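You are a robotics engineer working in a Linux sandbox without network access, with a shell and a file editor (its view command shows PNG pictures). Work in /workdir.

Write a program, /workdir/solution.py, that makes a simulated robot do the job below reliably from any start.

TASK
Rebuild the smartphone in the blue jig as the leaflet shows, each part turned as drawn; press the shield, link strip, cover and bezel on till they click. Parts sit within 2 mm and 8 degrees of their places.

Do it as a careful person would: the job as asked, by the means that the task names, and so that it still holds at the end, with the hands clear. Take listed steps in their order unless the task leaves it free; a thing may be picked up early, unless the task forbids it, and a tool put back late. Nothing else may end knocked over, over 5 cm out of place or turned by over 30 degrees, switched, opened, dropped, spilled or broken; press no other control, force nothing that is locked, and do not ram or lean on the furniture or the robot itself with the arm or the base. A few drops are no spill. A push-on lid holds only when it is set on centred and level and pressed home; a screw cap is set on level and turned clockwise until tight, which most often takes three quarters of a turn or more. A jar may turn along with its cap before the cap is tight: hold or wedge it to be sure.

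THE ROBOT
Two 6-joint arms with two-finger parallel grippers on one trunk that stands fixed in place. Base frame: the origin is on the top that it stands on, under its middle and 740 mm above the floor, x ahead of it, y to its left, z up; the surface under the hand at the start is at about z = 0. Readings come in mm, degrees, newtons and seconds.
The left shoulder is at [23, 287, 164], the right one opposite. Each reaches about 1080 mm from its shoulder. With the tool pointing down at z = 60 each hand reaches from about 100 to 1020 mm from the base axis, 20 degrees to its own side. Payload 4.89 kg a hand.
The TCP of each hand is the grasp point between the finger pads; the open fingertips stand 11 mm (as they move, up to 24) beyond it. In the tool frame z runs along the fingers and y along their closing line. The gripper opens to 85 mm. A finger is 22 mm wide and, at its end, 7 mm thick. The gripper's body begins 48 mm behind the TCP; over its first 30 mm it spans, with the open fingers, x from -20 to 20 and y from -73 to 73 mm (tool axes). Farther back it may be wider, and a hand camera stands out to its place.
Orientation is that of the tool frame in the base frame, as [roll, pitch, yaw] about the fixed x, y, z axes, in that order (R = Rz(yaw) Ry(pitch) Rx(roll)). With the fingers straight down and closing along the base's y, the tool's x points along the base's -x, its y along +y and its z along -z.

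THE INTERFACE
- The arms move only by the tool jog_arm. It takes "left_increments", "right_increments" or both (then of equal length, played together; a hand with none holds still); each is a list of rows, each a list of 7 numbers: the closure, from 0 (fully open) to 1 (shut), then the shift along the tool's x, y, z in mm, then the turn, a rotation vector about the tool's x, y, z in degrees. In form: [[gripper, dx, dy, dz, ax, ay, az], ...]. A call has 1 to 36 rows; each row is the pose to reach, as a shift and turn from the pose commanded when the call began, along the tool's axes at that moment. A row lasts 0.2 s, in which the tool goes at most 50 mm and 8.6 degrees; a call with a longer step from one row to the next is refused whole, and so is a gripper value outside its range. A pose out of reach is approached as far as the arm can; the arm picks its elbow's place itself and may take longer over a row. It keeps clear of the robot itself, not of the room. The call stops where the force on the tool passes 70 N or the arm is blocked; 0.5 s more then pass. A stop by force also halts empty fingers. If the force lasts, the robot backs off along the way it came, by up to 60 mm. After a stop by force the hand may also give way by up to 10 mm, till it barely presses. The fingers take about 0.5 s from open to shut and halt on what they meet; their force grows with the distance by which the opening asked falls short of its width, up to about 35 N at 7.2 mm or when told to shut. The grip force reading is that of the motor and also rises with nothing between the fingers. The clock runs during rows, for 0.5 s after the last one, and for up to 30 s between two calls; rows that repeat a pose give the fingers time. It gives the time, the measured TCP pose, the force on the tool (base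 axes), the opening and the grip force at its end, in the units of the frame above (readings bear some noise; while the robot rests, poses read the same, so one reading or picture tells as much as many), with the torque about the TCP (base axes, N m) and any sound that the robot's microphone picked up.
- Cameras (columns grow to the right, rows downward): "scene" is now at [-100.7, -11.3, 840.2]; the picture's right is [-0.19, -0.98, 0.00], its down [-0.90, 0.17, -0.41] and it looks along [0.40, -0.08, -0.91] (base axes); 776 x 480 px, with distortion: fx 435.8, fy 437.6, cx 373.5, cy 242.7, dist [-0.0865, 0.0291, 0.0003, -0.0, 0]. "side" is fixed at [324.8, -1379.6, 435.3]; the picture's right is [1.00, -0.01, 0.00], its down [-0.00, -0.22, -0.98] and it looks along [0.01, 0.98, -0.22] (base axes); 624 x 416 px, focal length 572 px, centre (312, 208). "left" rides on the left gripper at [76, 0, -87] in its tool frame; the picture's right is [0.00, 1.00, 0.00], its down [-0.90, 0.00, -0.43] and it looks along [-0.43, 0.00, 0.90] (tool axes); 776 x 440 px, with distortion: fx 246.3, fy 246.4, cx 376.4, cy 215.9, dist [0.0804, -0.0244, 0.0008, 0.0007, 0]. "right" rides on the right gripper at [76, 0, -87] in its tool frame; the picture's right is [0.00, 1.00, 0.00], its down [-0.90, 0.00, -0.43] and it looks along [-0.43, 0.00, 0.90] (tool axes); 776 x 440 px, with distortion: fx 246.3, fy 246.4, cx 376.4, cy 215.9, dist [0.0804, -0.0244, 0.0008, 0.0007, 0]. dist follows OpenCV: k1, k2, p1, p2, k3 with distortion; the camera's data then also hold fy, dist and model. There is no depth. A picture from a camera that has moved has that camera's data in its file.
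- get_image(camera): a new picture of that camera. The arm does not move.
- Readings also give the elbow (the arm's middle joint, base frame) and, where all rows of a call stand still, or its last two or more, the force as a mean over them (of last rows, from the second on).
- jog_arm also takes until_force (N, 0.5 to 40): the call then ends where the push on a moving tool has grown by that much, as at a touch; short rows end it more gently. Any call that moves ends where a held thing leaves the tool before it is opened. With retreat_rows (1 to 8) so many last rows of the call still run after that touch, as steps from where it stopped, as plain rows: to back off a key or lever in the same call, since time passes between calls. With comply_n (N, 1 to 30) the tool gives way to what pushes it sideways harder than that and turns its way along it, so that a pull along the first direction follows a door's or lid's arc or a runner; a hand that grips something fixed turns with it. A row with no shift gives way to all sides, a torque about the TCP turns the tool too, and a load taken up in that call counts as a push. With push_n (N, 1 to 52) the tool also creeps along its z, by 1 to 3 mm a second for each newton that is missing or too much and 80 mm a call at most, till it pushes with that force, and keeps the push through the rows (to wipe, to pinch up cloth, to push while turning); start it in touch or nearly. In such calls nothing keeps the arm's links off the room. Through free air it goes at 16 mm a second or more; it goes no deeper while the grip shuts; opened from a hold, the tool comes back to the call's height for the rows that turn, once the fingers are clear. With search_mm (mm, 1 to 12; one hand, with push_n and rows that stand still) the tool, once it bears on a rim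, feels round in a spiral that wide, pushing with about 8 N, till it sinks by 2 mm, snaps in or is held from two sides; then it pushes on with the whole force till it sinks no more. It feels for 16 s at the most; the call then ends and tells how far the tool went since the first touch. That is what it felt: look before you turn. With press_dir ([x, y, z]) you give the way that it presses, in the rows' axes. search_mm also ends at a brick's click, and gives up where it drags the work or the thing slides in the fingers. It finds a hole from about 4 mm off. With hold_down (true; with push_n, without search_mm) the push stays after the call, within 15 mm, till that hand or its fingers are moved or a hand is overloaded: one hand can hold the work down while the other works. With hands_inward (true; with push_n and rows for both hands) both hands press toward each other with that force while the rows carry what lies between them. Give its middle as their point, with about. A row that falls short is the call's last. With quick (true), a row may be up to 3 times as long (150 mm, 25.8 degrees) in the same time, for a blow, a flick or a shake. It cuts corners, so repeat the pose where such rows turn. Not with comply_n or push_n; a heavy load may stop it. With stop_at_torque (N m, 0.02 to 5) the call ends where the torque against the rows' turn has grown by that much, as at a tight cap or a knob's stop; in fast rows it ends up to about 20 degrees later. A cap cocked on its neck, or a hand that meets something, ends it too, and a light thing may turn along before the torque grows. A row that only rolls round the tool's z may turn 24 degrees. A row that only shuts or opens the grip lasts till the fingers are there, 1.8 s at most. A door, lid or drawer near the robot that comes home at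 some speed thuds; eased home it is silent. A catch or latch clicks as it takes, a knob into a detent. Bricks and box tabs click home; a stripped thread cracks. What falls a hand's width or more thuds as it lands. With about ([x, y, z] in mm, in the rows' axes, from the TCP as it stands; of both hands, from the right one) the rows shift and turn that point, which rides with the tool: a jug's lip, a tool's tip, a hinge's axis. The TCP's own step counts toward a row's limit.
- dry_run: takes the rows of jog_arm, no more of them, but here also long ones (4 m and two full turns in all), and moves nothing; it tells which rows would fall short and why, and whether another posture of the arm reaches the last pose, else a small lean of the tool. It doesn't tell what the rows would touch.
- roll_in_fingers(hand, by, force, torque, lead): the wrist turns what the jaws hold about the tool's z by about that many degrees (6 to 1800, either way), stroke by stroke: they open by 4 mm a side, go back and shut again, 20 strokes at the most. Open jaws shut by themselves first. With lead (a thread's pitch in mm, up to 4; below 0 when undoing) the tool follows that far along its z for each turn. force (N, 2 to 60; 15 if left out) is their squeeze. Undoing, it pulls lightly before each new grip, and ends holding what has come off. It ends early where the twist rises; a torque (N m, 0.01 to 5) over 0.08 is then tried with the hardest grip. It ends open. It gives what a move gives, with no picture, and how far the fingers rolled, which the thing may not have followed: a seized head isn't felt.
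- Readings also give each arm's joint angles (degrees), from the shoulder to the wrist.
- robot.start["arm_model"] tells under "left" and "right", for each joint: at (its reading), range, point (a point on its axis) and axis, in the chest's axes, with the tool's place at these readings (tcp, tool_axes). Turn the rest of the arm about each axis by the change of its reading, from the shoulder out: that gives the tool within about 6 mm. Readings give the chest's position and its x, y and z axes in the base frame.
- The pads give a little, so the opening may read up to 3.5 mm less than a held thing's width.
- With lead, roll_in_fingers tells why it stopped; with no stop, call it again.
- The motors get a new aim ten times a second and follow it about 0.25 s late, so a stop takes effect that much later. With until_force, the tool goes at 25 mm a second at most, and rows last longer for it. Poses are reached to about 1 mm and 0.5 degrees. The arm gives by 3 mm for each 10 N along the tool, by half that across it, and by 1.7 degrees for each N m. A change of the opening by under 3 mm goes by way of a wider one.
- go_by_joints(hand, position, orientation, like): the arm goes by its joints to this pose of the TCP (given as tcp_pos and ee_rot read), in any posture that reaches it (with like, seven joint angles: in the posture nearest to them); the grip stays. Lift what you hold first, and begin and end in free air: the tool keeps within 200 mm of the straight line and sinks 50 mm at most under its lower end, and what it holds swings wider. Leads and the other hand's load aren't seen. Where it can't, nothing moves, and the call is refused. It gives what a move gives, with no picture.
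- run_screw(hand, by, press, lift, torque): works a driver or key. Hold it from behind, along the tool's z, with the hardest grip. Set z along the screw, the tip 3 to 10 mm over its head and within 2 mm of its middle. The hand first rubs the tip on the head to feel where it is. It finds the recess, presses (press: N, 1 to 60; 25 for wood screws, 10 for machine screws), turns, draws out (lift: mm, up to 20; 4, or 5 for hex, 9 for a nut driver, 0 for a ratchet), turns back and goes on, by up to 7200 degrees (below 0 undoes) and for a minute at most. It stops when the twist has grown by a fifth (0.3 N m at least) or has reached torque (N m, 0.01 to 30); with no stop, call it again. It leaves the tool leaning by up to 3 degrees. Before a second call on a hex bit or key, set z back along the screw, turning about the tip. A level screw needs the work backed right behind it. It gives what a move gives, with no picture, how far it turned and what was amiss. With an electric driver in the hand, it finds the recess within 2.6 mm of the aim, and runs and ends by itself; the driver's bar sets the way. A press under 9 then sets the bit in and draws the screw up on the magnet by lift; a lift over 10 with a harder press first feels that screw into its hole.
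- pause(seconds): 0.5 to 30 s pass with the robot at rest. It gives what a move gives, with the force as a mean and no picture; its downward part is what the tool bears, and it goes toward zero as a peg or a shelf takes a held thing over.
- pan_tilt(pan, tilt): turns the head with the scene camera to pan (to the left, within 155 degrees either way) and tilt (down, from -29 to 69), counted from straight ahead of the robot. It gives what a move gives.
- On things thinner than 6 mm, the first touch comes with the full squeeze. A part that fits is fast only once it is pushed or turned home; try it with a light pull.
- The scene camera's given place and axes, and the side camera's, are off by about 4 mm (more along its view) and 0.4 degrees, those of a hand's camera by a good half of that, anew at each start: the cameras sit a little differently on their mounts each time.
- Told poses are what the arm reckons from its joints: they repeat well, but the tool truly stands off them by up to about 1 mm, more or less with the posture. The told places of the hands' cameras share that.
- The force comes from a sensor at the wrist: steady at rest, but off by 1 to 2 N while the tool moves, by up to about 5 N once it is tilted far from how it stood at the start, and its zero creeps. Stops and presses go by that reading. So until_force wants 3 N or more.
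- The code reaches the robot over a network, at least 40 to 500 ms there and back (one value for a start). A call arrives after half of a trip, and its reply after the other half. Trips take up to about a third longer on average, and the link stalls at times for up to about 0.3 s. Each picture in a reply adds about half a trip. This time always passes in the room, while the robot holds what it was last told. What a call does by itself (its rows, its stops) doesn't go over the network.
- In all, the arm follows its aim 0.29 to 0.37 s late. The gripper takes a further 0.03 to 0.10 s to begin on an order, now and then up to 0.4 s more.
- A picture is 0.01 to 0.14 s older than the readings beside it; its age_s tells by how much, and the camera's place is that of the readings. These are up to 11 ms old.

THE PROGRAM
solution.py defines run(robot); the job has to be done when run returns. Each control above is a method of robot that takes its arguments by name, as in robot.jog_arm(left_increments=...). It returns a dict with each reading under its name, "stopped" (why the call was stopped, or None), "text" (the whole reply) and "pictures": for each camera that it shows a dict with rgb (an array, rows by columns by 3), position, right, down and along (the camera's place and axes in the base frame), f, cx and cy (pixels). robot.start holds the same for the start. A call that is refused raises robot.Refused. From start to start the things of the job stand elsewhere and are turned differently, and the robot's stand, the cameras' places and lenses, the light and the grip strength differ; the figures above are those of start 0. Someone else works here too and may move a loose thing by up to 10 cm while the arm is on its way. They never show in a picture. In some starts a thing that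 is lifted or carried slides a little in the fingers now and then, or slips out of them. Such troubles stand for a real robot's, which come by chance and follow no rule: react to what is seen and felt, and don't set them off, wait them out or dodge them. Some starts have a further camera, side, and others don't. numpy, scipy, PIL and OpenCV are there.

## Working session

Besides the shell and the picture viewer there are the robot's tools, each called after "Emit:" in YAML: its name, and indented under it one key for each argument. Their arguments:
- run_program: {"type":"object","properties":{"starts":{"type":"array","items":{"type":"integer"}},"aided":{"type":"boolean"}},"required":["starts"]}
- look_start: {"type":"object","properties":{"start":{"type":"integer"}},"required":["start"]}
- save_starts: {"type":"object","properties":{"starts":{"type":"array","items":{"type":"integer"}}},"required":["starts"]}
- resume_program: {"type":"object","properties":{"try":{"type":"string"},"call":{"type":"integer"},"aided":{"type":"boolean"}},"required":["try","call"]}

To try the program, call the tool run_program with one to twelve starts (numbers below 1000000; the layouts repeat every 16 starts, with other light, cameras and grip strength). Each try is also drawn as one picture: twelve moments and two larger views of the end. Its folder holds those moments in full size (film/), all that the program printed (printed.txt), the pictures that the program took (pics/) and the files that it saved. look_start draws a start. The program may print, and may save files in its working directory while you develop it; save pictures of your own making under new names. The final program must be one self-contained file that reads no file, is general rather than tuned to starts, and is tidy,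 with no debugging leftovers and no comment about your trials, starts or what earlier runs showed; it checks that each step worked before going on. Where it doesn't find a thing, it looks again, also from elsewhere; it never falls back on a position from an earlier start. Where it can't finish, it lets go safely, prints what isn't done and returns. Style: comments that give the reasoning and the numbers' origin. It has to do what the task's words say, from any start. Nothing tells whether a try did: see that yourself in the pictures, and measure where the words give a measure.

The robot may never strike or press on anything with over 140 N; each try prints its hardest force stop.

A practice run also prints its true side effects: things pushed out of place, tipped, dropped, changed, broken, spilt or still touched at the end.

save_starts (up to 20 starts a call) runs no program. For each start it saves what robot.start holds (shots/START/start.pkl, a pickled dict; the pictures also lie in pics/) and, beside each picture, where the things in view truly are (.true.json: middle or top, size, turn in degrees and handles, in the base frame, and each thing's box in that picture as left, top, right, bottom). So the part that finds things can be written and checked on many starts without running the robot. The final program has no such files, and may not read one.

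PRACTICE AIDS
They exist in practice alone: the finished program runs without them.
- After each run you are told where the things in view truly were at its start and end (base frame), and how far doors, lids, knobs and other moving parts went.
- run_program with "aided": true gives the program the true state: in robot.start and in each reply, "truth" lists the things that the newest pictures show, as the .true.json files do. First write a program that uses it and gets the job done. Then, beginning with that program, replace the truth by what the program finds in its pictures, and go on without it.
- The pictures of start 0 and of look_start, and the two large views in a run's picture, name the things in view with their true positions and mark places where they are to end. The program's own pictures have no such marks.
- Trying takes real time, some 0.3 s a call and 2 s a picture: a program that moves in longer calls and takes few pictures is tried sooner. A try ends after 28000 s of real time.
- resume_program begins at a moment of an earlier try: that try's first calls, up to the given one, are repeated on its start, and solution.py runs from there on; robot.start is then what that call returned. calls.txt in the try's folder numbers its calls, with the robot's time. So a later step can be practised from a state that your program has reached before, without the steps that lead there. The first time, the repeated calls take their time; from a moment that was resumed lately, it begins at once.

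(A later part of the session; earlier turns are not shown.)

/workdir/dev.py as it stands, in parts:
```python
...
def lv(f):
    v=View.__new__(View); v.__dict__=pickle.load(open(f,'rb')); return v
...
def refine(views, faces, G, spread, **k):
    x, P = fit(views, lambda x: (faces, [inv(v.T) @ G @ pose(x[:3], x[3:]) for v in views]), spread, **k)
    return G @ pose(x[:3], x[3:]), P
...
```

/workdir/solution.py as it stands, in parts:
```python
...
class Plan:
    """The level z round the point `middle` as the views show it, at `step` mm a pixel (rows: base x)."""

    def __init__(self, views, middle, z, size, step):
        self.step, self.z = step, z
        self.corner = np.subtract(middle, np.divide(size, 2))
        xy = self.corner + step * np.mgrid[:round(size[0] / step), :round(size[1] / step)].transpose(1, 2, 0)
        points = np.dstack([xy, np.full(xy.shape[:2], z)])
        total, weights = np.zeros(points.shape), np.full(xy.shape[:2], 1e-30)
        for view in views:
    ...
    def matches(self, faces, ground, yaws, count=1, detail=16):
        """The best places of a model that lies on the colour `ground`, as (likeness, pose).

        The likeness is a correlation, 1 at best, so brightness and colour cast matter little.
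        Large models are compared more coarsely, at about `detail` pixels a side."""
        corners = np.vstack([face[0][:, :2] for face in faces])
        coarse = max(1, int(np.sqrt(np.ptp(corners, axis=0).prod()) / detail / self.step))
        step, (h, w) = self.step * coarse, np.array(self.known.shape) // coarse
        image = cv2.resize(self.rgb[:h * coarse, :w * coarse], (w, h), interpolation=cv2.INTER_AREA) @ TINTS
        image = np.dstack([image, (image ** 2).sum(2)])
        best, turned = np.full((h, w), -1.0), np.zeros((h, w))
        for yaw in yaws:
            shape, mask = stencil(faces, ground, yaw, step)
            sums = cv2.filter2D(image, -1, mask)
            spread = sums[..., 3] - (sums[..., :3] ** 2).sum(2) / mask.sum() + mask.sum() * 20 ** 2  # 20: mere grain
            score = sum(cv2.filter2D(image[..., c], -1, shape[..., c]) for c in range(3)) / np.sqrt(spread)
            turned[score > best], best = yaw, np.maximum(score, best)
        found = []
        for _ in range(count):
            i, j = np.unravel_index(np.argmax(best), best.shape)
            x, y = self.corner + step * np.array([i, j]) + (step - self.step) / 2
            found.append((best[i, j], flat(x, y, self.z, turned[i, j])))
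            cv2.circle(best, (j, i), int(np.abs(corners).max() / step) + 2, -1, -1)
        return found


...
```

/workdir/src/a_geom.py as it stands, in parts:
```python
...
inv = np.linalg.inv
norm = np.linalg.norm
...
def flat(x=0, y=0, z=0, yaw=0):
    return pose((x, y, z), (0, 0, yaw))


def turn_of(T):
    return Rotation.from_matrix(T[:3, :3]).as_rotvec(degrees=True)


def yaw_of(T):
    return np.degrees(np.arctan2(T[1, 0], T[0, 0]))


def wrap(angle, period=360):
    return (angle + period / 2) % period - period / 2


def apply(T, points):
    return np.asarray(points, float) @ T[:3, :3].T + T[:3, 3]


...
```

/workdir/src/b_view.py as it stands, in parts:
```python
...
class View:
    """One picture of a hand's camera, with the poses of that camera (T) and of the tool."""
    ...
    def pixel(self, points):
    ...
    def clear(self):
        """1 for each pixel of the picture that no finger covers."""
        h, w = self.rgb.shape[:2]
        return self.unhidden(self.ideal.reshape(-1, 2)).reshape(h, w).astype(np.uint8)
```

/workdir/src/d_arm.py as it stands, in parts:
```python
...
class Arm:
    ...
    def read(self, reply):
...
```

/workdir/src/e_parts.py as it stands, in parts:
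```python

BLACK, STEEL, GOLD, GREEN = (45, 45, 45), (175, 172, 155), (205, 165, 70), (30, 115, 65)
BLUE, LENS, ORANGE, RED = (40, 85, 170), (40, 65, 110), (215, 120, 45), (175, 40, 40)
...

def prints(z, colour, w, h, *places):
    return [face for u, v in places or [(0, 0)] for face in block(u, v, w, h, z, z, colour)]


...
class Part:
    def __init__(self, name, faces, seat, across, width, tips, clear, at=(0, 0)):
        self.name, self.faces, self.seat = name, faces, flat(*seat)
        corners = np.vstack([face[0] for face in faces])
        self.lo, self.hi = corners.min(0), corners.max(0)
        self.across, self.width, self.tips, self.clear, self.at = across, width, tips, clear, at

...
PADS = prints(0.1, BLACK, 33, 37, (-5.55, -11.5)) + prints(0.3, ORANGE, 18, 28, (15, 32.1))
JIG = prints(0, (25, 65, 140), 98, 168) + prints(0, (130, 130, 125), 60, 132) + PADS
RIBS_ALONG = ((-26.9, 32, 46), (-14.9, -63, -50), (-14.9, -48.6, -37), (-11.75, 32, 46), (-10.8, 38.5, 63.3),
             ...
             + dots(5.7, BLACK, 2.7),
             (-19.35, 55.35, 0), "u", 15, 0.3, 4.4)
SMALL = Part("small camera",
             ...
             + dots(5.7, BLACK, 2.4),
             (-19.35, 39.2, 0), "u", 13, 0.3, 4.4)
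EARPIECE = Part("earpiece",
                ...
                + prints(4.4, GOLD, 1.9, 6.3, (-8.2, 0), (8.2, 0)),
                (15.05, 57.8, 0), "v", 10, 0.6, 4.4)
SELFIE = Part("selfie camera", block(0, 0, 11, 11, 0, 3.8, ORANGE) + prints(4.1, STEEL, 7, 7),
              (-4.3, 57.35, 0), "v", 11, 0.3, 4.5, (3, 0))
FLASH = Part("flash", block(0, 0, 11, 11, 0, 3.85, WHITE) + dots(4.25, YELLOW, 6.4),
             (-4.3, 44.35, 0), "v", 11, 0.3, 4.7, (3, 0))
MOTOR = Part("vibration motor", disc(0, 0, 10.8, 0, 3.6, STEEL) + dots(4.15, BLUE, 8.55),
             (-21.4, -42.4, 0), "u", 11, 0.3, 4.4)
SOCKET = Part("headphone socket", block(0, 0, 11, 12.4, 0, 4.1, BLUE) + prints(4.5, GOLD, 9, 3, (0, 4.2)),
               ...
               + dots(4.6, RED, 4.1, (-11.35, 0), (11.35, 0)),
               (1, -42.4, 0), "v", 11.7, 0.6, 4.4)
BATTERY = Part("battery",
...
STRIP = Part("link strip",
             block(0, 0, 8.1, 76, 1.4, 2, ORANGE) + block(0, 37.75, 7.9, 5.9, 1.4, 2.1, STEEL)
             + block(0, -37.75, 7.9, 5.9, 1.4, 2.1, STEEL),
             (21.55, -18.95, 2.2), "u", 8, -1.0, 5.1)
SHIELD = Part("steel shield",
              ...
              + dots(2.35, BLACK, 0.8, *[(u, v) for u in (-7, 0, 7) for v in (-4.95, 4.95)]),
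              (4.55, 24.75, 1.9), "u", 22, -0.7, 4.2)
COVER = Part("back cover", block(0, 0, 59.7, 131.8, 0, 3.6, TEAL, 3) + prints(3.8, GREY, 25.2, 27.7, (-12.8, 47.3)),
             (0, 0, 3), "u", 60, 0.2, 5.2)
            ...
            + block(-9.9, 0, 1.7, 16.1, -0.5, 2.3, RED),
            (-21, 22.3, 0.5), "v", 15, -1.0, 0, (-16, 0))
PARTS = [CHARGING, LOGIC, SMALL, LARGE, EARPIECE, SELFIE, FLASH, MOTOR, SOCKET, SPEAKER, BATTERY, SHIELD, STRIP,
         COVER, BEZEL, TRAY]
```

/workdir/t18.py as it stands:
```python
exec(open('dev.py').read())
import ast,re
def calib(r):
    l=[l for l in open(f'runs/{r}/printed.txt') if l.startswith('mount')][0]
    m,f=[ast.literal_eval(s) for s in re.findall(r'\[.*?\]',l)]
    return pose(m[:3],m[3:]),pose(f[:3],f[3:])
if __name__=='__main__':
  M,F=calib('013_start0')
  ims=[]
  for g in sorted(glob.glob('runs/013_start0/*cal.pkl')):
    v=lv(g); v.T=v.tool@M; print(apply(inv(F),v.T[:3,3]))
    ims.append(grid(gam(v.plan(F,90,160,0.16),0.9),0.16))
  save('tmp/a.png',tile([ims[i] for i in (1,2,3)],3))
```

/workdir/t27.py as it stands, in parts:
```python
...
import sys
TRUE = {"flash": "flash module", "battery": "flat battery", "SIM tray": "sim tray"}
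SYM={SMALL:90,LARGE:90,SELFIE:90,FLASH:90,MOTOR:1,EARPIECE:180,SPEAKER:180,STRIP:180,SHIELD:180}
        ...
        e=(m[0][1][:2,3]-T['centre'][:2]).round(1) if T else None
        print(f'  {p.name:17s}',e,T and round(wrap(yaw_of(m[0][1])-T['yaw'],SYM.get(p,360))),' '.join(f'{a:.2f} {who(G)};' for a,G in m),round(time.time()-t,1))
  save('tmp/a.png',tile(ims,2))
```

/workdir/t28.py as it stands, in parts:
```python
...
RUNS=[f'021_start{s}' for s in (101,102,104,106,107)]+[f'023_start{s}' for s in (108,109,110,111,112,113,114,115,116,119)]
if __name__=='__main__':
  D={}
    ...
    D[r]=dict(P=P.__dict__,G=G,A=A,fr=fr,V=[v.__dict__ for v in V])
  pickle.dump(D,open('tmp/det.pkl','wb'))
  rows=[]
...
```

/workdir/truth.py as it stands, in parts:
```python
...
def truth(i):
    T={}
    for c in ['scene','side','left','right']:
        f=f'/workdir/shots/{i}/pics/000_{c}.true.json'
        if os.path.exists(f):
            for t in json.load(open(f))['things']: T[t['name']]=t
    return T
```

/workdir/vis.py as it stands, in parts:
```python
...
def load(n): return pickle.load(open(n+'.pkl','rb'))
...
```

```bash
cd /workdir && python3 - <<'E'
s=open('src/e_parts.py').read()
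a=s.index('BLACK, STEEL'); b=s.index('def prints')
s=s[:a]+'''BLACK, STEEL, GOLD, GREEN = (58, 60, 60), (190, 195, 192), (198, 172, 95), (62, 104, 75)
BLUE, LENS, ORANGE, RED = (55, 90, 147), (35, 57, 89), (185, 118, 58), (160, 62, 62)
YELLOW, WHITE, GREY, TEAL = (203, 180, 65), (204, 204, 193), (80, 84, 84), (40, 108, 102)
WOOD, MAT, JIG_BLUE = (145, 118, 82), (125, 134, 135), (35, 65, 115)


'''+s[b:]
s=s.replace("prints(0, (25, 65, 140), 98, 168) + prints(0, (130, 130, 125), 60, 132)","prints(0, JIG_BLUE, 96, 160) + prints(0, (130, 130, 125), 60, 132)")
s=s.replace('''def __init__(self, name, faces, seat, across, width, tips, clear, at=(0, 0)):
        self.name, self.faces, self.seat = name, faces, flat(*seat)''','''def __init__(self, name, faces, seat, across, width, tips, clear, at=(0, 0), period=360):
        self.name, self.faces, self.seat, self.period = name, faces, flat(*seat), period''')
s=s.replace('''"u", 15, 0.3, 4.4)''','''"u", 15, 0.3, 4.4, period=90)''').replace('''"u", 13, 0.3, 4.4)''','''"u", 13, 0.3, 4.4, period=90)''')
s=s.replace('''"v", 10, 0.6, 4.4)''','''"v", 10, 0.6, 4.4, period=180)''').replace('''4.5, (3, 0))''','''4.5, (3, 0), 90)''').replace('''4.7, (3, 0))''','''4.7, (3, 0), 90)''')
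s=s.replace('''"u", 11, 0.3, 4.4)''','''"u", 11, 0.3, 4.4, period=1)''').replace('''"v", 11.7, 0.6, 4.4)''','''"v", 11.7, 0.6, 4.4, period=180)''')
s=s.replace('''-1.0, 5.1)''','''-1.0, 5.1, period=180)''').replace('''-0.7, 4.2)''','''-0.7, 4.2, period=180)''')
s=s.replace('''(-21, 22.3, 0.5), "v", 15, -1.0, 0, (-16, 0))''','''(-21, 22.1, 0.2), "v", 16.4, -1.0, 0, (-13, 0))''')
open('src/e_parts.py','w').write(s)
E
cat > src/f_find.py <<'E'


TINTS = np.float32([[0.58, 1.41, 0.82], [0.58, 0, -1.63], [0.58, -1.41, 0.82]])  # grey, and the two hues doubled


class Plan:
    """The level z round the point `middle` as the views show it, at `step` mm a pixel (rows: base x)."""

    def __init__(self, views, middle, z, size, step):
        self.step, self.z = step, z
        self.corner = np.subtract(middle, np.divide(size, 2))
        xy = self.corner + step * np.mgrid[:round(size[0] / step), :round(size[1] / step)].transpose(1, 2, 0)
        points = np.dstack([xy, np.full(xy.shape[:2], z)])
        total, weights = np.zeros(points.shape), np.zeros(xy.shape[:2])
        for view in views:
            u, v = view.pixel(points).astype(np.float32).transpose(2, 0, 1)
            rgb = cv2.remap(view.rgb, u, v, cv2.INTER_LINEAR, borderMode=cv2.BORDER_REPLICATE)
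            # The view that looks most steeply at a point has nearly all the say there.
            weight = cv2.remap(view.clear(), u, v, cv2.INTER_NEAREST) * norm(points - view.T[:3, 3], axis=2) ** -30
            total, weights = total + rgb * weight[..., None], weights + weight
        self.known = weights > 0
        self.rgb = (total / np.where(self.known, weights, 1)[..., None]).astype(np.float32)
        self.rgb[~self.known] = np.median(self.rgb[self.known], 0) if self.known.any() else 0

    def matches(self, faces, ground, period=360, count=1, detail=14, rim=5):
        """The best places of a model that lies on the colour `ground`, as (likeness, pose).

        The likeness is a correlation, 1 at best, so brightness and colour cast matter little.
        The model is compared at about `detail` pixels a side, with `rim` pixels of ground round it."""
        corners = np.vstack([face[0][:, :2] for face in faces])
        step = max(self.step, np.sqrt(np.ptp(corners, axis=0).prod()) / detail)
        reach = norm(corners, axis=1).max() / step
        image = cv2.resize(self.rgb, None, fx=self.step / step, fy=self.step / step, interpolation=cv2.INTER_AREA)
        image = cv2.GaussianBlur(image, (0, 0), 0.7) @ TINTS
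        image = np.dstack([image, (image ** 2).sum(2)])
        best, turned = np.full(image.shape[:2], -1.0), np.zeros(image.shape[:2])
        for yaw in np.linspace(0, period, int(np.radians(period) * reach / 2.5) + 1, endpoint=False):
            shape, mask = stencil(faces, ground, yaw, step, rim)
            sums = cv2.filter2D(image, -1, mask)
            spread = sums[..., 3] - (sums[..., :3] ** 2).sum(2) / mask.sum() + mask.sum() * 15 ** 2  # 15: mere grain
            score = sum(cv2.filter2D(image[..., c], -1, shape[..., c]) for c in range(3)) / np.sqrt(spread)
            turned[score > best], best = yaw, np.maximum(score, best)
        found = []
        for _ in range(count):
            i, j = np.unravel_index(np.argmax(best), best.shape)
            x, y = self.corner + step * np.array([i, j]) + (step - self.step) / 2
            found.append((best[i, j], flat(x, y, self.z, turned[i, j])))
            cv2.circle(best, (j, i), int(reach) + 2, -1, -1)
        return found


def stencil(faces, ground, yaw, step, rim):
    """A model drawn from above on its shadow, less its mean and of length 1; and its mask."""
    outlines = [apply(flat(yaw=yaw), face[0])[:, 1::-1] / step for face in faces]
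    half = np.ceil(np.abs(np.vstack(outlines)).max(0)).astype(int) + rim
    hulls = [cv2.convexHull(np.round(4 * (outline + half) + 1.5).astype(np.int32)) for outline in outlines]
    body = np.zeros(4 * (2 * half[::-1] + 1), np.float32)
    for hull in hulls:
        cv2.fillConvexPoly(body, hull, 1)
    rgb = np.float32(ground) * (1 - 0.6 * cv2.GaussianBlur(body, (0, 0), 12 / step))[..., None]
    for hull, face in zip(hulls, faces):
        cv2.fillConvexPoly(rgb, hull, face[1].tolist())
    mask = cv2.dilate(body, cv2.getStructuringElement(cv2.MORPH_ELLIPSE, (8 * rim + 1, 8 * rim + 1)))
    rgb, mask = (cv2.resize(a, None, fx=0.25, fy=0.25, interpolation=cv2.INTER_AREA) for a in (rgb, mask))
    shape = cv2.GaussianBlur(rgb, (0, 0), 0.9) @ TINTS
    shape -= (shape * mask[..., None]).sum((0, 1)) / mask.sum()
    return shape * mask[..., None] / np.sqrt((shape ** 2 * mask[..., None]).sum()), mask
E
cat > t30.py <<'E'
from t28 import *
from multiprocessing import Pool
cv2.setNumThreads(1)
D=pickle.load(open('tmp/det.pkl','rb'))
def mk(d): v=View.__new__(View); v.__dict__=d; return v
def one(r):
    t=time.time(); fr=D[r]['fr']
    P=Plan([mk(v) for v in D[r]['V']],(fr[0]-30,fr[1]-30),17,(440,840),1.2); out={}
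    for p in PARTS:
        if p.name not in D[r]['G']: continue
        G=D[r]['G'][p.name]; m=P.matches(p.faces,MAT,p.period,6)
        ok=[norm(H[:2,3]-G[:2,3])<8 for a,H in m]
        def who(H):
            d={n:norm(x[:2,3]-H[:2,3]) for n,x in D[r]['G'].items()}; n=min(d,key=d.get); return n[:6] if d[n]<15 else str((H[:2,3]-fr).round().astype(int))
        k=ok.index(True) if any(ok) else 9
        j=ok.index(False)
        out[p.name]=(k,m[k][0] if k<9 else 0,m[j][0],who(m[j][1]),abs(wrap(yaw_of(m[k][1])-yaw_of(G),p.period)) if k<9 else 0)
    return out,time.time()-t
if __name__=='__main__':
    R=Pool(2).map(one,RUNS); print('time',np.mean([r[1] for r in R]))
    for p in PARTS:
        L=[r[0][p.name] for r in R if p.name in r[0]]; w=min(L,key=lambda l:l[1]-l[2])
        print(f'{p.name:17s}',''.join(str(l[0]) for l in L),f'true {min(l[1] for l in L):.2f} {np.median([l[1] for l in L]):.2f} false {np.median([l[2] for l in L]):.2f} {max(l[2] for l in L):.2f} worst {w[1]:.2f} {w[2]:.2f} {w[3]} yaw {max(l[4] for l in L):.0f}')
E
time python3 t30.py
```

```text
time 12.797343635559082
charging board    002000010010000 true 0.47 0.53 false 0.50 0.51 worst 0.47 0.51 loudsp yaw 23
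logic board       000000000000000 true 0.71 0.86 false 0.64 0.70 worst 0.71 0.58 [-11   0] yaw 12
small camera      000000100000010 true 0.59 0.87 false 0.65 0.86 worst 0.59 0.69 [-179 -347] yaw 18
large camera      000000010000000 true 0.59 0.75 false 0.45 0.77 worst 0.72 0.73 [189 -44] yaw 7
earpiece          200000000000000 true 0.63 0.81 false 0.64 0.69 worst 0.63 0.64 loudsp yaw 7
selfie camera     000000000000000 true 0.75 0.85 false 0.53 0.55 worst 0.75 0.53 SIM tr yaw 10
flash             000000000000000 true 0.79 0.88 false 0.65 0.67 worst 0.80 0.64 SIM tr yaw 8
vibration motor   000000000000000 true 0.68 0.82 false 0.61 0.64 worst 0.68 0.62 headph yaw 0
headphone socket  000000000000000 true 0.61 0.72 false 0.61 0.68 worst 0.61 0.59 vibrat yaw 11
loudspeaker       000000000000000 true 0.69 0.76 false 0.57 0.69 worst 0.69 0.67 SIM tr yaw 6
battery           000000000100000 true 0.64 0.68 false 0.61 0.70 worst 0.67 0.67 [190 -29] yaw 9
steel shield      000000000000000 true 0.75 0.84 false 0.66 0.71 worst 0.75 0.69 [189 183] yaw 9
link strip        000000000000000 true 0.86 0.90 false 0.49 0.58 worst 0.90 0.58 [ -31 -107] yaw 3
back cover        000000000000000 true 0.66 0.69 false 0.63 0.69 worst 0.66 0.63 [-247   47] yaw 6
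camera bezel      090010100000010 true 0.00 0.74 false 0.73 0.76 worst 0.00 0.70 [-12   3] yaw 15
SIM tray          929001000000000 true 0.00 0.73 false 0.68 0.75 worst 0.00 0.71 selfie yaw 11
real	1m43.091s
user	3m10.596s
sys	0m1.241s
```

```bash
cd /workdir && cat > t31.py <<'E'
from t30 import *
def one(r):
    t=time.time(); M=np.full((16,16),np.nan); Y=np.zeros(16)
    for i,q in enumerate(PARTS):
        if q.name not in D[r]['G']: continue
        G=D[r]['G'][q.name]; v=mk(D[r]['A'][q.name]); P=Plan([v],G[:2,3],17,(170,170) if q in (COVER,STRIP) else (90,90),0.7)
        for j,p in enumerate(PARTS):
            if i!=j and max(p.hi[:2])>2.2*max(q.hi[:2]): continue
            a,H=P.matches(p.faces,MAT,p.period,1,20,4)[0]; M[i,j]=a
            if i==j: Y[i]=abs(wrap(yaw_of(H)-yaw_of(G),p.period))+1000*(norm(H[:2,3]-G[:2,3])>4)
    return M,Y
if __name__=='__main__':
    R=Pool(2).map(one,RUNS[::2]); M=np.array([r[0] for r in R]); Y=np.array([r[1] for r in R])
    import warnings; warnings.simplefilter('ignore')
    for j,p in enumerate(PARTS):
        o=np.nanmax(M[:,:,j],0); o[j]=0; k=np.nanargmax(o)
        print(f'{p.name:17s} true {np.nanmin(M[:,j,j]):.2f} {np.nanmedian(M[:,j,j]):.2f} on other {o[k]:.2f} {PARTS[k].name:17s} yaw {Y[:,j].max():.0f}')
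E
time python3 t31.py
```

```text
charging board    true 0.69 0.72 on other 0.51 steel shield      yaw 3
logic board       true 0.79 0.82 on other 0.56 earpiece          yaw 4
small camera      true 0.80 0.89 on other 0.82 headphone socket  yaw 12
large camera      true 0.84 0.87 on other 0.51 logic board       yaw 4
earpiece          true 0.87 0.89 on other 0.74 SIM tray          yaw 4
selfie camera     true 0.89 0.92 on other 0.71 small camera      yaw 6
flash             true 0.93 0.94 on other 0.71 SIM tray          yaw 7
vibration motor   true 0.87 0.91 on other 0.88 back cover        yaw 0
headphone socket  true 0.89 0.91 on other 0.86 link strip        yaw 6
loudspeaker       true 0.84 0.90 on other 0.73 SIM tray          yaw 4
battery           true 0.80 0.82 on other 0.61 back cover        yaw 4
steel shield      true 0.68 0.77 on other 0.65 vibration motor   yaw 8
link strip        true 0.89 0.92 on other 0.59 battery           yaw 2
back cover        true 0.66 0.71 on other 0.56 link strip        yaw 1178
camera bezel      true 0.87 0.90 on other 0.62 SIM tray          yaw 6
SIM tray          true 0.76 0.88 on other 0.68 large camera      yaw 5
real	2m41.242s
user	5m16.762s
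sys	0m0.664s
```

```bash
cd /workdir && cat > t32.py <<'E'
from t18 import *
from multiprocessing import Pool
cv2.setNumThreads(1)
TRUE = {"flash": "flash module", "battery": "flat battery", "SIM tray": "sim tray"}
def one(s):
    r=f'017_start{s}'; M,F=calib(r); out=[]
    fs=sorted(glob.glob(f'runs/{r}/*_[ef].pkl')); pairs=[(fs[i],fs[i+1]) for i in range(0,len(fs),2)]
    prev=[lv(f) for f in sorted(glob.glob(f'runs/{r}/*view.pkl'))[0:3:2]]
    for v in prev: v.T=v.tool@M
    for p in PARTS[:15]:
        S=F@p.seat
        def like(V):
            P=Plan(V,S[:2,3],S[2,3]+p.hi[2],np.full(2,2*norm(p.hi[:2])+14),0.5); a,H=P.matches(p.faces,(90,90,88),p.period,1,24,2)[0]
            return a,norm(H[:2,3]-S[:2,3]),abs(wrap(yaw_of(H)-yaw_of(S),p.period))
        ab=like(prev)
        for a,b in pairs:
            if p.name.replace(' ','_') in a:
                V=[lv(a),lv(b)]; t=V[0].truth.get(TRUE.get(p.name,p.name)) or V[1].truth.get(TRUE.get(p.name,p.name))
                G,_=refine(V,p.faces,S,[2,2,2,4,0 if p is STRIP else 4,4],inner=True); off=inv(S)@G
                out.append((p.name,s,a[-5],t and t['tilt'],apply(off,(0,0,p.hi[2]))-(0,0,p.hi[2]),turn_of(off),like(V),ab)); prev=V
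    return out
R=sum(Pool(2).map(one,(0,16,32,48)),[])
for p in PARTS:
    for r in R:
        if r[0]==p.name: print(f'{r[0][:9]:9s}',*r[1:4],r[4],r[5].round(1),np.round(r[6],2),np.round(r[7][:2],2))
E
time python3 t32.py
```

```text
charging  0 e 0 [ 0.23 -0.19  0.28] [ 2.8 -0.6 -0.1] [0.75 0.5  3.1 ] [ 0.38 18.75]
charging  16 e 0 [-0.07 -0.28  0.57] [ 2.3 -0.4  0.2] [0.72 1.39 3.12] [ 0.39 17.01]
charging  32 e 0 [ 0.23 -0.38  0.55] [ 2.6 -0.5 -0. ] [0.75 1.32 3.13] [ 0.36 18.75]
charging  48 e 12 [-0.46 -0.28  1.41] [ 7.1  1.3 -2.2] [0.64 1.39 3.2 ] [ 0.39 18.75]
charging  48 f 5 [-0.13 -0.74 -0.32] [ 3.8 -3.6 -0.1] [0.69 1.32 3.01] [ 0.39 18.75]
charging  48 f 0 [0.04 0.59 0.43] [ 2.3 -0.   1.3] [0.75 0.8  3.01] [ 0.39 18.75]
logic boa 0 e 0 [0.28 0.14 0.5 ] [-0.1 -0.1  0.4] [0.75 0.89 2.1 ] [ 0.45 17.16]
logic boa 16 e 4 [-0.76  0.28  2.1 ] [0.6 3.7 1.3] [0.68 1.18 2.08] [ 0.45 17.16]
logic boa 16 f 0 [0.87 0.07 0.64] [-0.1  0.6  0.3] [0.73 0.89 2.08] [ 0.45 17.16]
logic boa 32 e 3 [-0.24 -0.91  1.72] [-2.5  0.3  0.6] [0.72 0.89 2.07] [ 0.44 17.16]
logic boa 32 f 0 [0.86 0.83 0.89] [-0.3  0.3  0.1] [0.73 1.04 2.07] [ 0.44 17.16]
logic boa 48 e 0 [-0.21  0.45  0.42] [0.1 0.3 0.2] [0.75 1.04 2.19] [ 0.45 17.53]
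small cam 0 e 0 [ 0.2  -0.18  0.87] [ 3.1 -0.2 -0.9] [ 0.47 19.83  8.19] [ 0.46 20.5 ]
small cam 16 e 0 [ 0.05 -0.35  1.16] [ 1.1  0.6 -0.5] [ 0.46 20.5   8.16] [ 0.45 20.5 ]
small cam 32 e 0 [0.12 0.52 0.96] [ 1.8  0.3 -0.9] [ 0.46 20.16  8.16] [ 0.48 19.83]
small cam 48 e 0 [0.14 0.28 0.82] [ 1.4  0.7 -0.8] [ 0.45 20.5   8.27] [ 0.46 22.33]
large cam 0 e 15 [0.62 0.15 1.82] [15.2 -1.4 -2.6] [0.68 0.89 8.19] [ 0.39 15.51]
large cam 0 f 15 [ 0.57 -0.43  2.19] [16.2 -2.4 -3.6] [0.69 1.45 8.19] [ 0.39 15.51]
large cam 0 f 0 [ 0.48 -0.69  0.99] [ 0.3 -0.6 -0. ] [0.81 1.07 0.01] [ 0.39 15.51]
large cam 16 e 0 [ 0.94 -0.34  0.92] [ 0.  -0.   0.3] [0.84 1.07 0.02] [ 0.39 15.51]
large cam 32 e 0 [ 0.05 -0.43  0.46] [ 1.3 -0.1 -0.7] [0.79 0.89 0.03] [ 0.38 14.92]
large cam 48 e 0 [0.01 0.02 0.43] [ 1.7 -0.6  0.3] [0.78 0.89 0.09] [ 0.42 21.19]
earpiece  0 e 0 [ 0.16 -0.6   0.65] [ 2.5 -0.5 -0.4] [0.85 0.67 0.01] [0.68 3.22]
earpiece  16 e 0 [0.5  0.01 0.65] [ 0.9  0.7 -1.1] [0.84 0.5  0.02] [0.7  3.01]
earpiece  32 e 5 [-0.31  0.02  1.05] [ 0.3  4.4 -0.6] [0.82 1.51 7.47] [0.61 3.01]
earpiece  32 f 0 [ 0.56 -0.08  0.52] [-0.2  0.5  0.6] [0.84 0.83 0.03] [0.61 3.01]
earpiece  48 e 0 [-0.35  0.2   0.43] [ 0.4 -0.2  0.1] [0.83 0.7  0.09] [0.68 3.01]
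selfie ca 0 e 0 [ 0.44 -1.1   0.89] [ 2.7  0.2 -0.1] [0.84 1.1  0.01] [ 0.57 14.83]
selfie ca 16 e 10 [ 0.27 -1.45  1.78] [-7.3 -0.5  1. ] [0.75 1.1  0.02] [ 0.58 14.78]
selfie ca 16 f 10 [-0.   -1.36  1.78] [-7.6 -1.1  1.2] [0.75 0.83 0.02] [ 0.58 14.78]
selfie ca 16 f 11 [-0.1  -0.92  1.72] [-6.  -1.3 -0.1] [0.76 0.39 0.02] [ 0.58 14.78]
selfie ca 16 f 11 [-0.3  -1.27  1.63] [-6.4 -0.2  0.1] [0.78 0.83 0.02] [ 0.58 14.78]
selfie ca 32 e 0 [ 0.39 -0.48  1.07] [3.1 0.5 0.4] [0.83 0.81 0.03] [ 0.61 14.83]
selfie ca 48 e 10 [ 0.58 -0.53  1.8 ] [ 5.2 -8.2  0.7] [0.75 1.47 0.09] [ 0.61 14.88]
selfie ca 48 f 10 [0.39 0.35 1.4 ] [ 3.5 -8.2  0.4] [0.8  1.45 0.09] [ 0.61 14.88]
selfie ca 48 f 0 [-0.8  -0.68  0.71] [ 3.5 -1.  -0.6] [0.85 0.77 0.09] [ 0.61 14.88]
flash     0 e 0 [ 0.74 -0.54  0.91] [1.5 0.  0.2] [0.92 0.83 0.01] [0.62 3.27]
flash     16 e 0 [-0.15  0.36  0.72] [1.4 0.2 0.5] [0.92 0.77 0.02] [0.54 3.18]
flash     32 e 15 [ 0.48 -2.88  2.37] [1.4 1.7 3.9] [0.76 1.5  9.03] [0.55 2.59]
flash     32 f 15 [ 0.24 -3.06  2.41] [3.7 1.7 3.5] [0.74 1.5  9.03] [0.55 2.59]
flash     32 f 15 [ 0.17 -3.23  2.54] [ 2.1 -0.9  2. ] [0.73 1.1  0.03] [0.55 2.59]
flash     32 f 15 [ 0.02 -3.07  2.5 ] [ 1.2 -0.5  3.8] [0.76 1.1  9.03] [0.55 2.59]
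flash     48 e 0 [-0.05  0.16  0.77] [ 1.  -0.2  0. ] [0.93 0.77 0.09] [0.61 3.18]
vibration 0 e 0 [ 0.45 -0.8   0.43] [ 2.1 -1.   4.8] [0.9  0.9  0.01] [ 0.37 19.49]
vibration 16 e 0 [ 0.67 -0.13  0.84] [ 3.1 -0.5  1.1] [0.91 1.14 0.02] [ 0.34 20.7 ]
vibration 32 e 0 [0.14 0.47 0.97] [ 4.8  0.8 -0.3] [0.91 0.73 0.03] [ 0.38 20.7 ]
vibration 48 e 0 [ 0.13 -0.09  0.77] [5.6 0.  0.2] [0.9  0.65 0.09] [ 0.43 20.7 ]
headphone 0 e 20 [ 0.25 -0.88  1.76] [ 1.6 14.7 -1.4] [0.81 1.32 4.29] [ 0.61 12.7 ]
headphone 0 f 0 [ 0.79 -0.67  0.23] [-0.6 -0.5 -2.2] [0.9  1.11 4.29] [ 0.61 12.7 ]
headphone 16 e 12 [ 0.8  -0.06  2.09] [-9.7 -1.2  0.7] [0.9  1.81 4.3 ] [ 0.56 11.74]
headphone 16 f 12 [ 0.06 -0.23  1.92] [-8.6 -1.5  0.3] [0.9  0.84 4.3 ] [ 0.56 11.74]
headphone 16 f 12 [-0.23 -0.32  1.97] [-7.1 -1.5  0.8] [0.89 0.84 4.3 ] [ 0.56 11.74]
headphone 16 f 12 [-0.4  -0.19  1.97] [-9.4 -0.7  1.5] [0.89 0.41 4.3 ] [ 0.56 11.74]
headphone 32 e 0 [-0.14 -0.29  0.82] [-0.7 -0.2  1.2] [0.89 0.41 4.31] [ 0.59 18.14]
headphone 48 e 20 [-0.19  0.18  2.06] [-1.5  7.9  0.7] [0.81 0.36 4.38] [ 0.55 18.91]
headphone 48 f 0 [0.64 0.17 0.91] [-0.9  0.3 -0.9] [0.9  0.82 4.38] [ 0.55 18.91]
loudspeak 0 e 0 [ 0.63 -1.06  0.16] [-0.3 -0.4 -0.3] [0.97 1.21 0.01] [ 0.75 22.81]
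loudspeak 16 e 4 [ 0.86 -0.16  1.57] [ 0.2 -2.8 -1.2] [0.94 0.53 0.02] [ 0.72 22.89]
loudspeak 16 f 0 [-0.35  0.27  0.69] [-0.6  0.1 -0.3] [0.96 0.56 0.02] [ 0.72 22.89]
loudspeak 32 e 0 [0.36 0.1  0.83] [0.7 0.1 0.1] [0.95 0.53 0.03] [ 0.71 22.84]
loudspeak 48 e 4 [-1.04 -0.73  1.57] [0.2 3.  0.7] [0.93 1.22 0.09] [ 0.7  22.81]
loudspeak 48 f 0 [ 0.15 -0.16  0.43] [1.8 0.2 0.2] [0.97 0.53 0.09] [ 0.7  22.81]
battery   0 e 1 [0.15 1.21 2.44] [ 0.5  0.8 -0.2] [0.78 3.15 2.1 ] [ 0.49 38.36]
battery   0 f 4 [-0.27 -1.17  1.77] [ 0.4  3.3 -0.5] [0.77 1.33 2.1 ] [ 0.49 38.36]
battery   0 f 3 [0.15 0.41 1.77] [ 0.4  3.1 -0.4] [0.79 1.33 2.1 ] [ 0.49 38.36]
battery   0 f 0 [ 0.59 -0.11  0.59] [ 0.3 -0.3 -0.1] [0.76 1.55 2.1 ] [ 0.49 38.36]
battery   16 e 0 [-0.12 -0.45  0.89] [-0.1  0.4  0. ] [0.77 1.33 2.08] [ 0.49 34.56]
battery   32 e 3 [1.03 0.63 1.92] [ 0.7 -2.1  1.5] [0.75 1.55 2.07] [ 0.49 34.56]
battery   32 f 0 [ 0.13 -0.08  0.64] [-0.   0.3 -0.1] [0.76 1.55 2.07] [ 0.49 34.56]
battery   48 e 0 [0.24 0.03 0.75] [-0.4  0.2  0.1] [0.78 1.55 2.19] [ 0.49 12.25]
steel shi 0 e 0 [-0.06  0.31  1.1 ] [ 2.1 -1.6 -0. ] [0.71 0.72 0.01] [ 0.58 20.41]
steel shi 0 f 0 [-0.4  -0.69  1.3 ] [ 0.6 -0.4 -0. ] [0.79 0.6  0.01] [ 0.58 20.41]
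steel shi 16 e 0 [0.29 0.47 1.23] [ 2.6 -4.4 -1.7] [ 0.73  1.38 81.8 ] [ 0.52 16.38]
steel shi 16 f 0 [ 0.62 -0.07  1.1 ] [ 0.5 -0.7 -0.2] [0.81 0.6  0.02] [ 0.52 16.38]
steel shi 32 e 0 [-0.1   0.72  1.9 ] [ 1.5 -1.8 -0.3] [ 0.71  2.23 89.97] [ 0.53 17.21]
steel shi 32 f 0 [-0.01  0.55  1.1 ] [-0.1 -1.  -0.5] [0.79 1.38 0.03] [ 0.53 17.21]
steel shi 48 e 0 [-0.15  0.25  2.07] [ 2.2 -2.4 -0.5] [0.72 1.43 0.09] [ 0.55 17.21]
steel shi 48 f 0 [ 0.16 -0.01  0.89] [ 0.1 -0.5 -0.3] [0.82 0.6  0.09] [ 0.55 17.21]
link stri 0 e 0 [ 0.03 -0.27  1.81] [ 0.2  0.  -0.2] [0.86 1.68 1.84] [ 0.63 54.34]
link stri 0 f 6 [ 0.04 -0.54  0.98] [ 0.3  0.  -0.1] [0.87 0.76 1.83] [ 0.63 54.34]
link stri 16 e 0 [-0.12  0.34  1.2 ] [ 1.5  0.  -0.8] [0.85 0.75 1.82] [ 0.64 54.34]
link stri 16 f 0 [0.   0.27 0.49] [ 2.2  0.  -0.7] [0.89 0.75 1.85] [ 0.64 54.34]
link stri 32 e 0 [-0.21  0.45  0.79] [ 1.2 -0.  -0.7] [0.88 0.75 1.81] [ 0.64 54.34]
link stri 32 f 0 [-0.22  0.27  1.45] [ 0.7 -0.  -0.8] [0.88 1.68 1.81] [ 0.64 54.34]
link stri 48 e 0 [-0.3   0.1   1.89] [ 0.2 -0.   0. ] [0.87 1.68 1.74] [ 0.6  54.34]
link stri 48 f 0 [ 0.38 -0.21  0.6 ] [ 0.   0.  -0.1] [0.88 0.76 1.93] [ 0.6  54.34]
back cove 0 e 0 [-0.18  0.04  1.59] [ 0.3 -0.6  0.1] [0.68 0.19 1.83] [ 0.31 45.07]
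back cove 0 f 0 [0.45 0.43 0.43] [ 0.2 -0.4  0.2] [0.68 0.19 1.83] [ 0.31 45.07]
back cove 16 e 0 [-0.54 -0.15  1.74] [ 0.1  0.2 -0.2] [0.68 0.19 1.85] [ 0.33 44.39]
back cove 16 f 0 [0.21 0.02 0.53] [-0.1 -0.  -0.3] [0.68 0.19 1.85] [ 0.33 44.39]
back cove 32 e 0 [ 0.21 -0.06  1.6 ] [ 0.1  0.  -0.2] [0.69 0.19 1.86] [ 0.32 44.39]
back cove 32 f 0 [ 0.31 -0.26  0.39] [ 0.   0.  -0.1] [0.68 0.19 1.86] [ 0.32 44.39]
back cove 48 e 0 [-0.36  0.31  1.7 ] [-0.  -0.1 -0. ] [0.68 0.19 1.74] [ 0.32 44.63]
back cove 48 f 0 [ 0.11 -0.22  0.44] [-0.1 -0.2 -0.1] [0.68 3.83 1.74] [ 0.32 44.63]
camera be 0 e 0 [ 0.22 -0.33  3.15] [ 0.8  0.1 -0.4] [0.53 1.84 4.29] [ 0.49 16.4 ]
camera be 0 f 0 [ 0.97 -0.55  1.59] [ 0.6  0.1 -0.7] [0.62 1.43 4.29] [ 0.49 16.4 ]
camera be 16 e 0 [ 0.53 -0.11  2.95] [0.6 0.6 0.2] [  0.53  19.01 175.73] [ 0.48 16.4 ]
camera be 16 f 0 [ 0.71 -0.25  1.7 ] [0.5 0.5 0.4] [0.6  1.84 4.27] [ 0.48 16.4 ]
camera be 32 e 0 [ 0.19 -0.09  2.85] [ 0.8  0.4 -0.2] [  0.55  18.69 175.69] [ 0.49 17.  ]
camera be 32 f 0 [ 0.3  -0.47  1.66] [ 0.9  0.6 -0.3] [0.6  1.43 4.26] [ 0.49 17.  ]
camera be 48 e 0 [ 0.01 -0.03  2.63] [0.7 0.4 1.1] [0.58 1.84 4.38] [ 0.48 17.  ]
camera be 48 f 0 [ 0.34 -0.46  1.47] [0.5 0.6 1. ] [0.63 1.43 4.38] [ 0.48 17.  ]
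real	0m30.951s
user	0m59.457s
sys	0m1.343s
```

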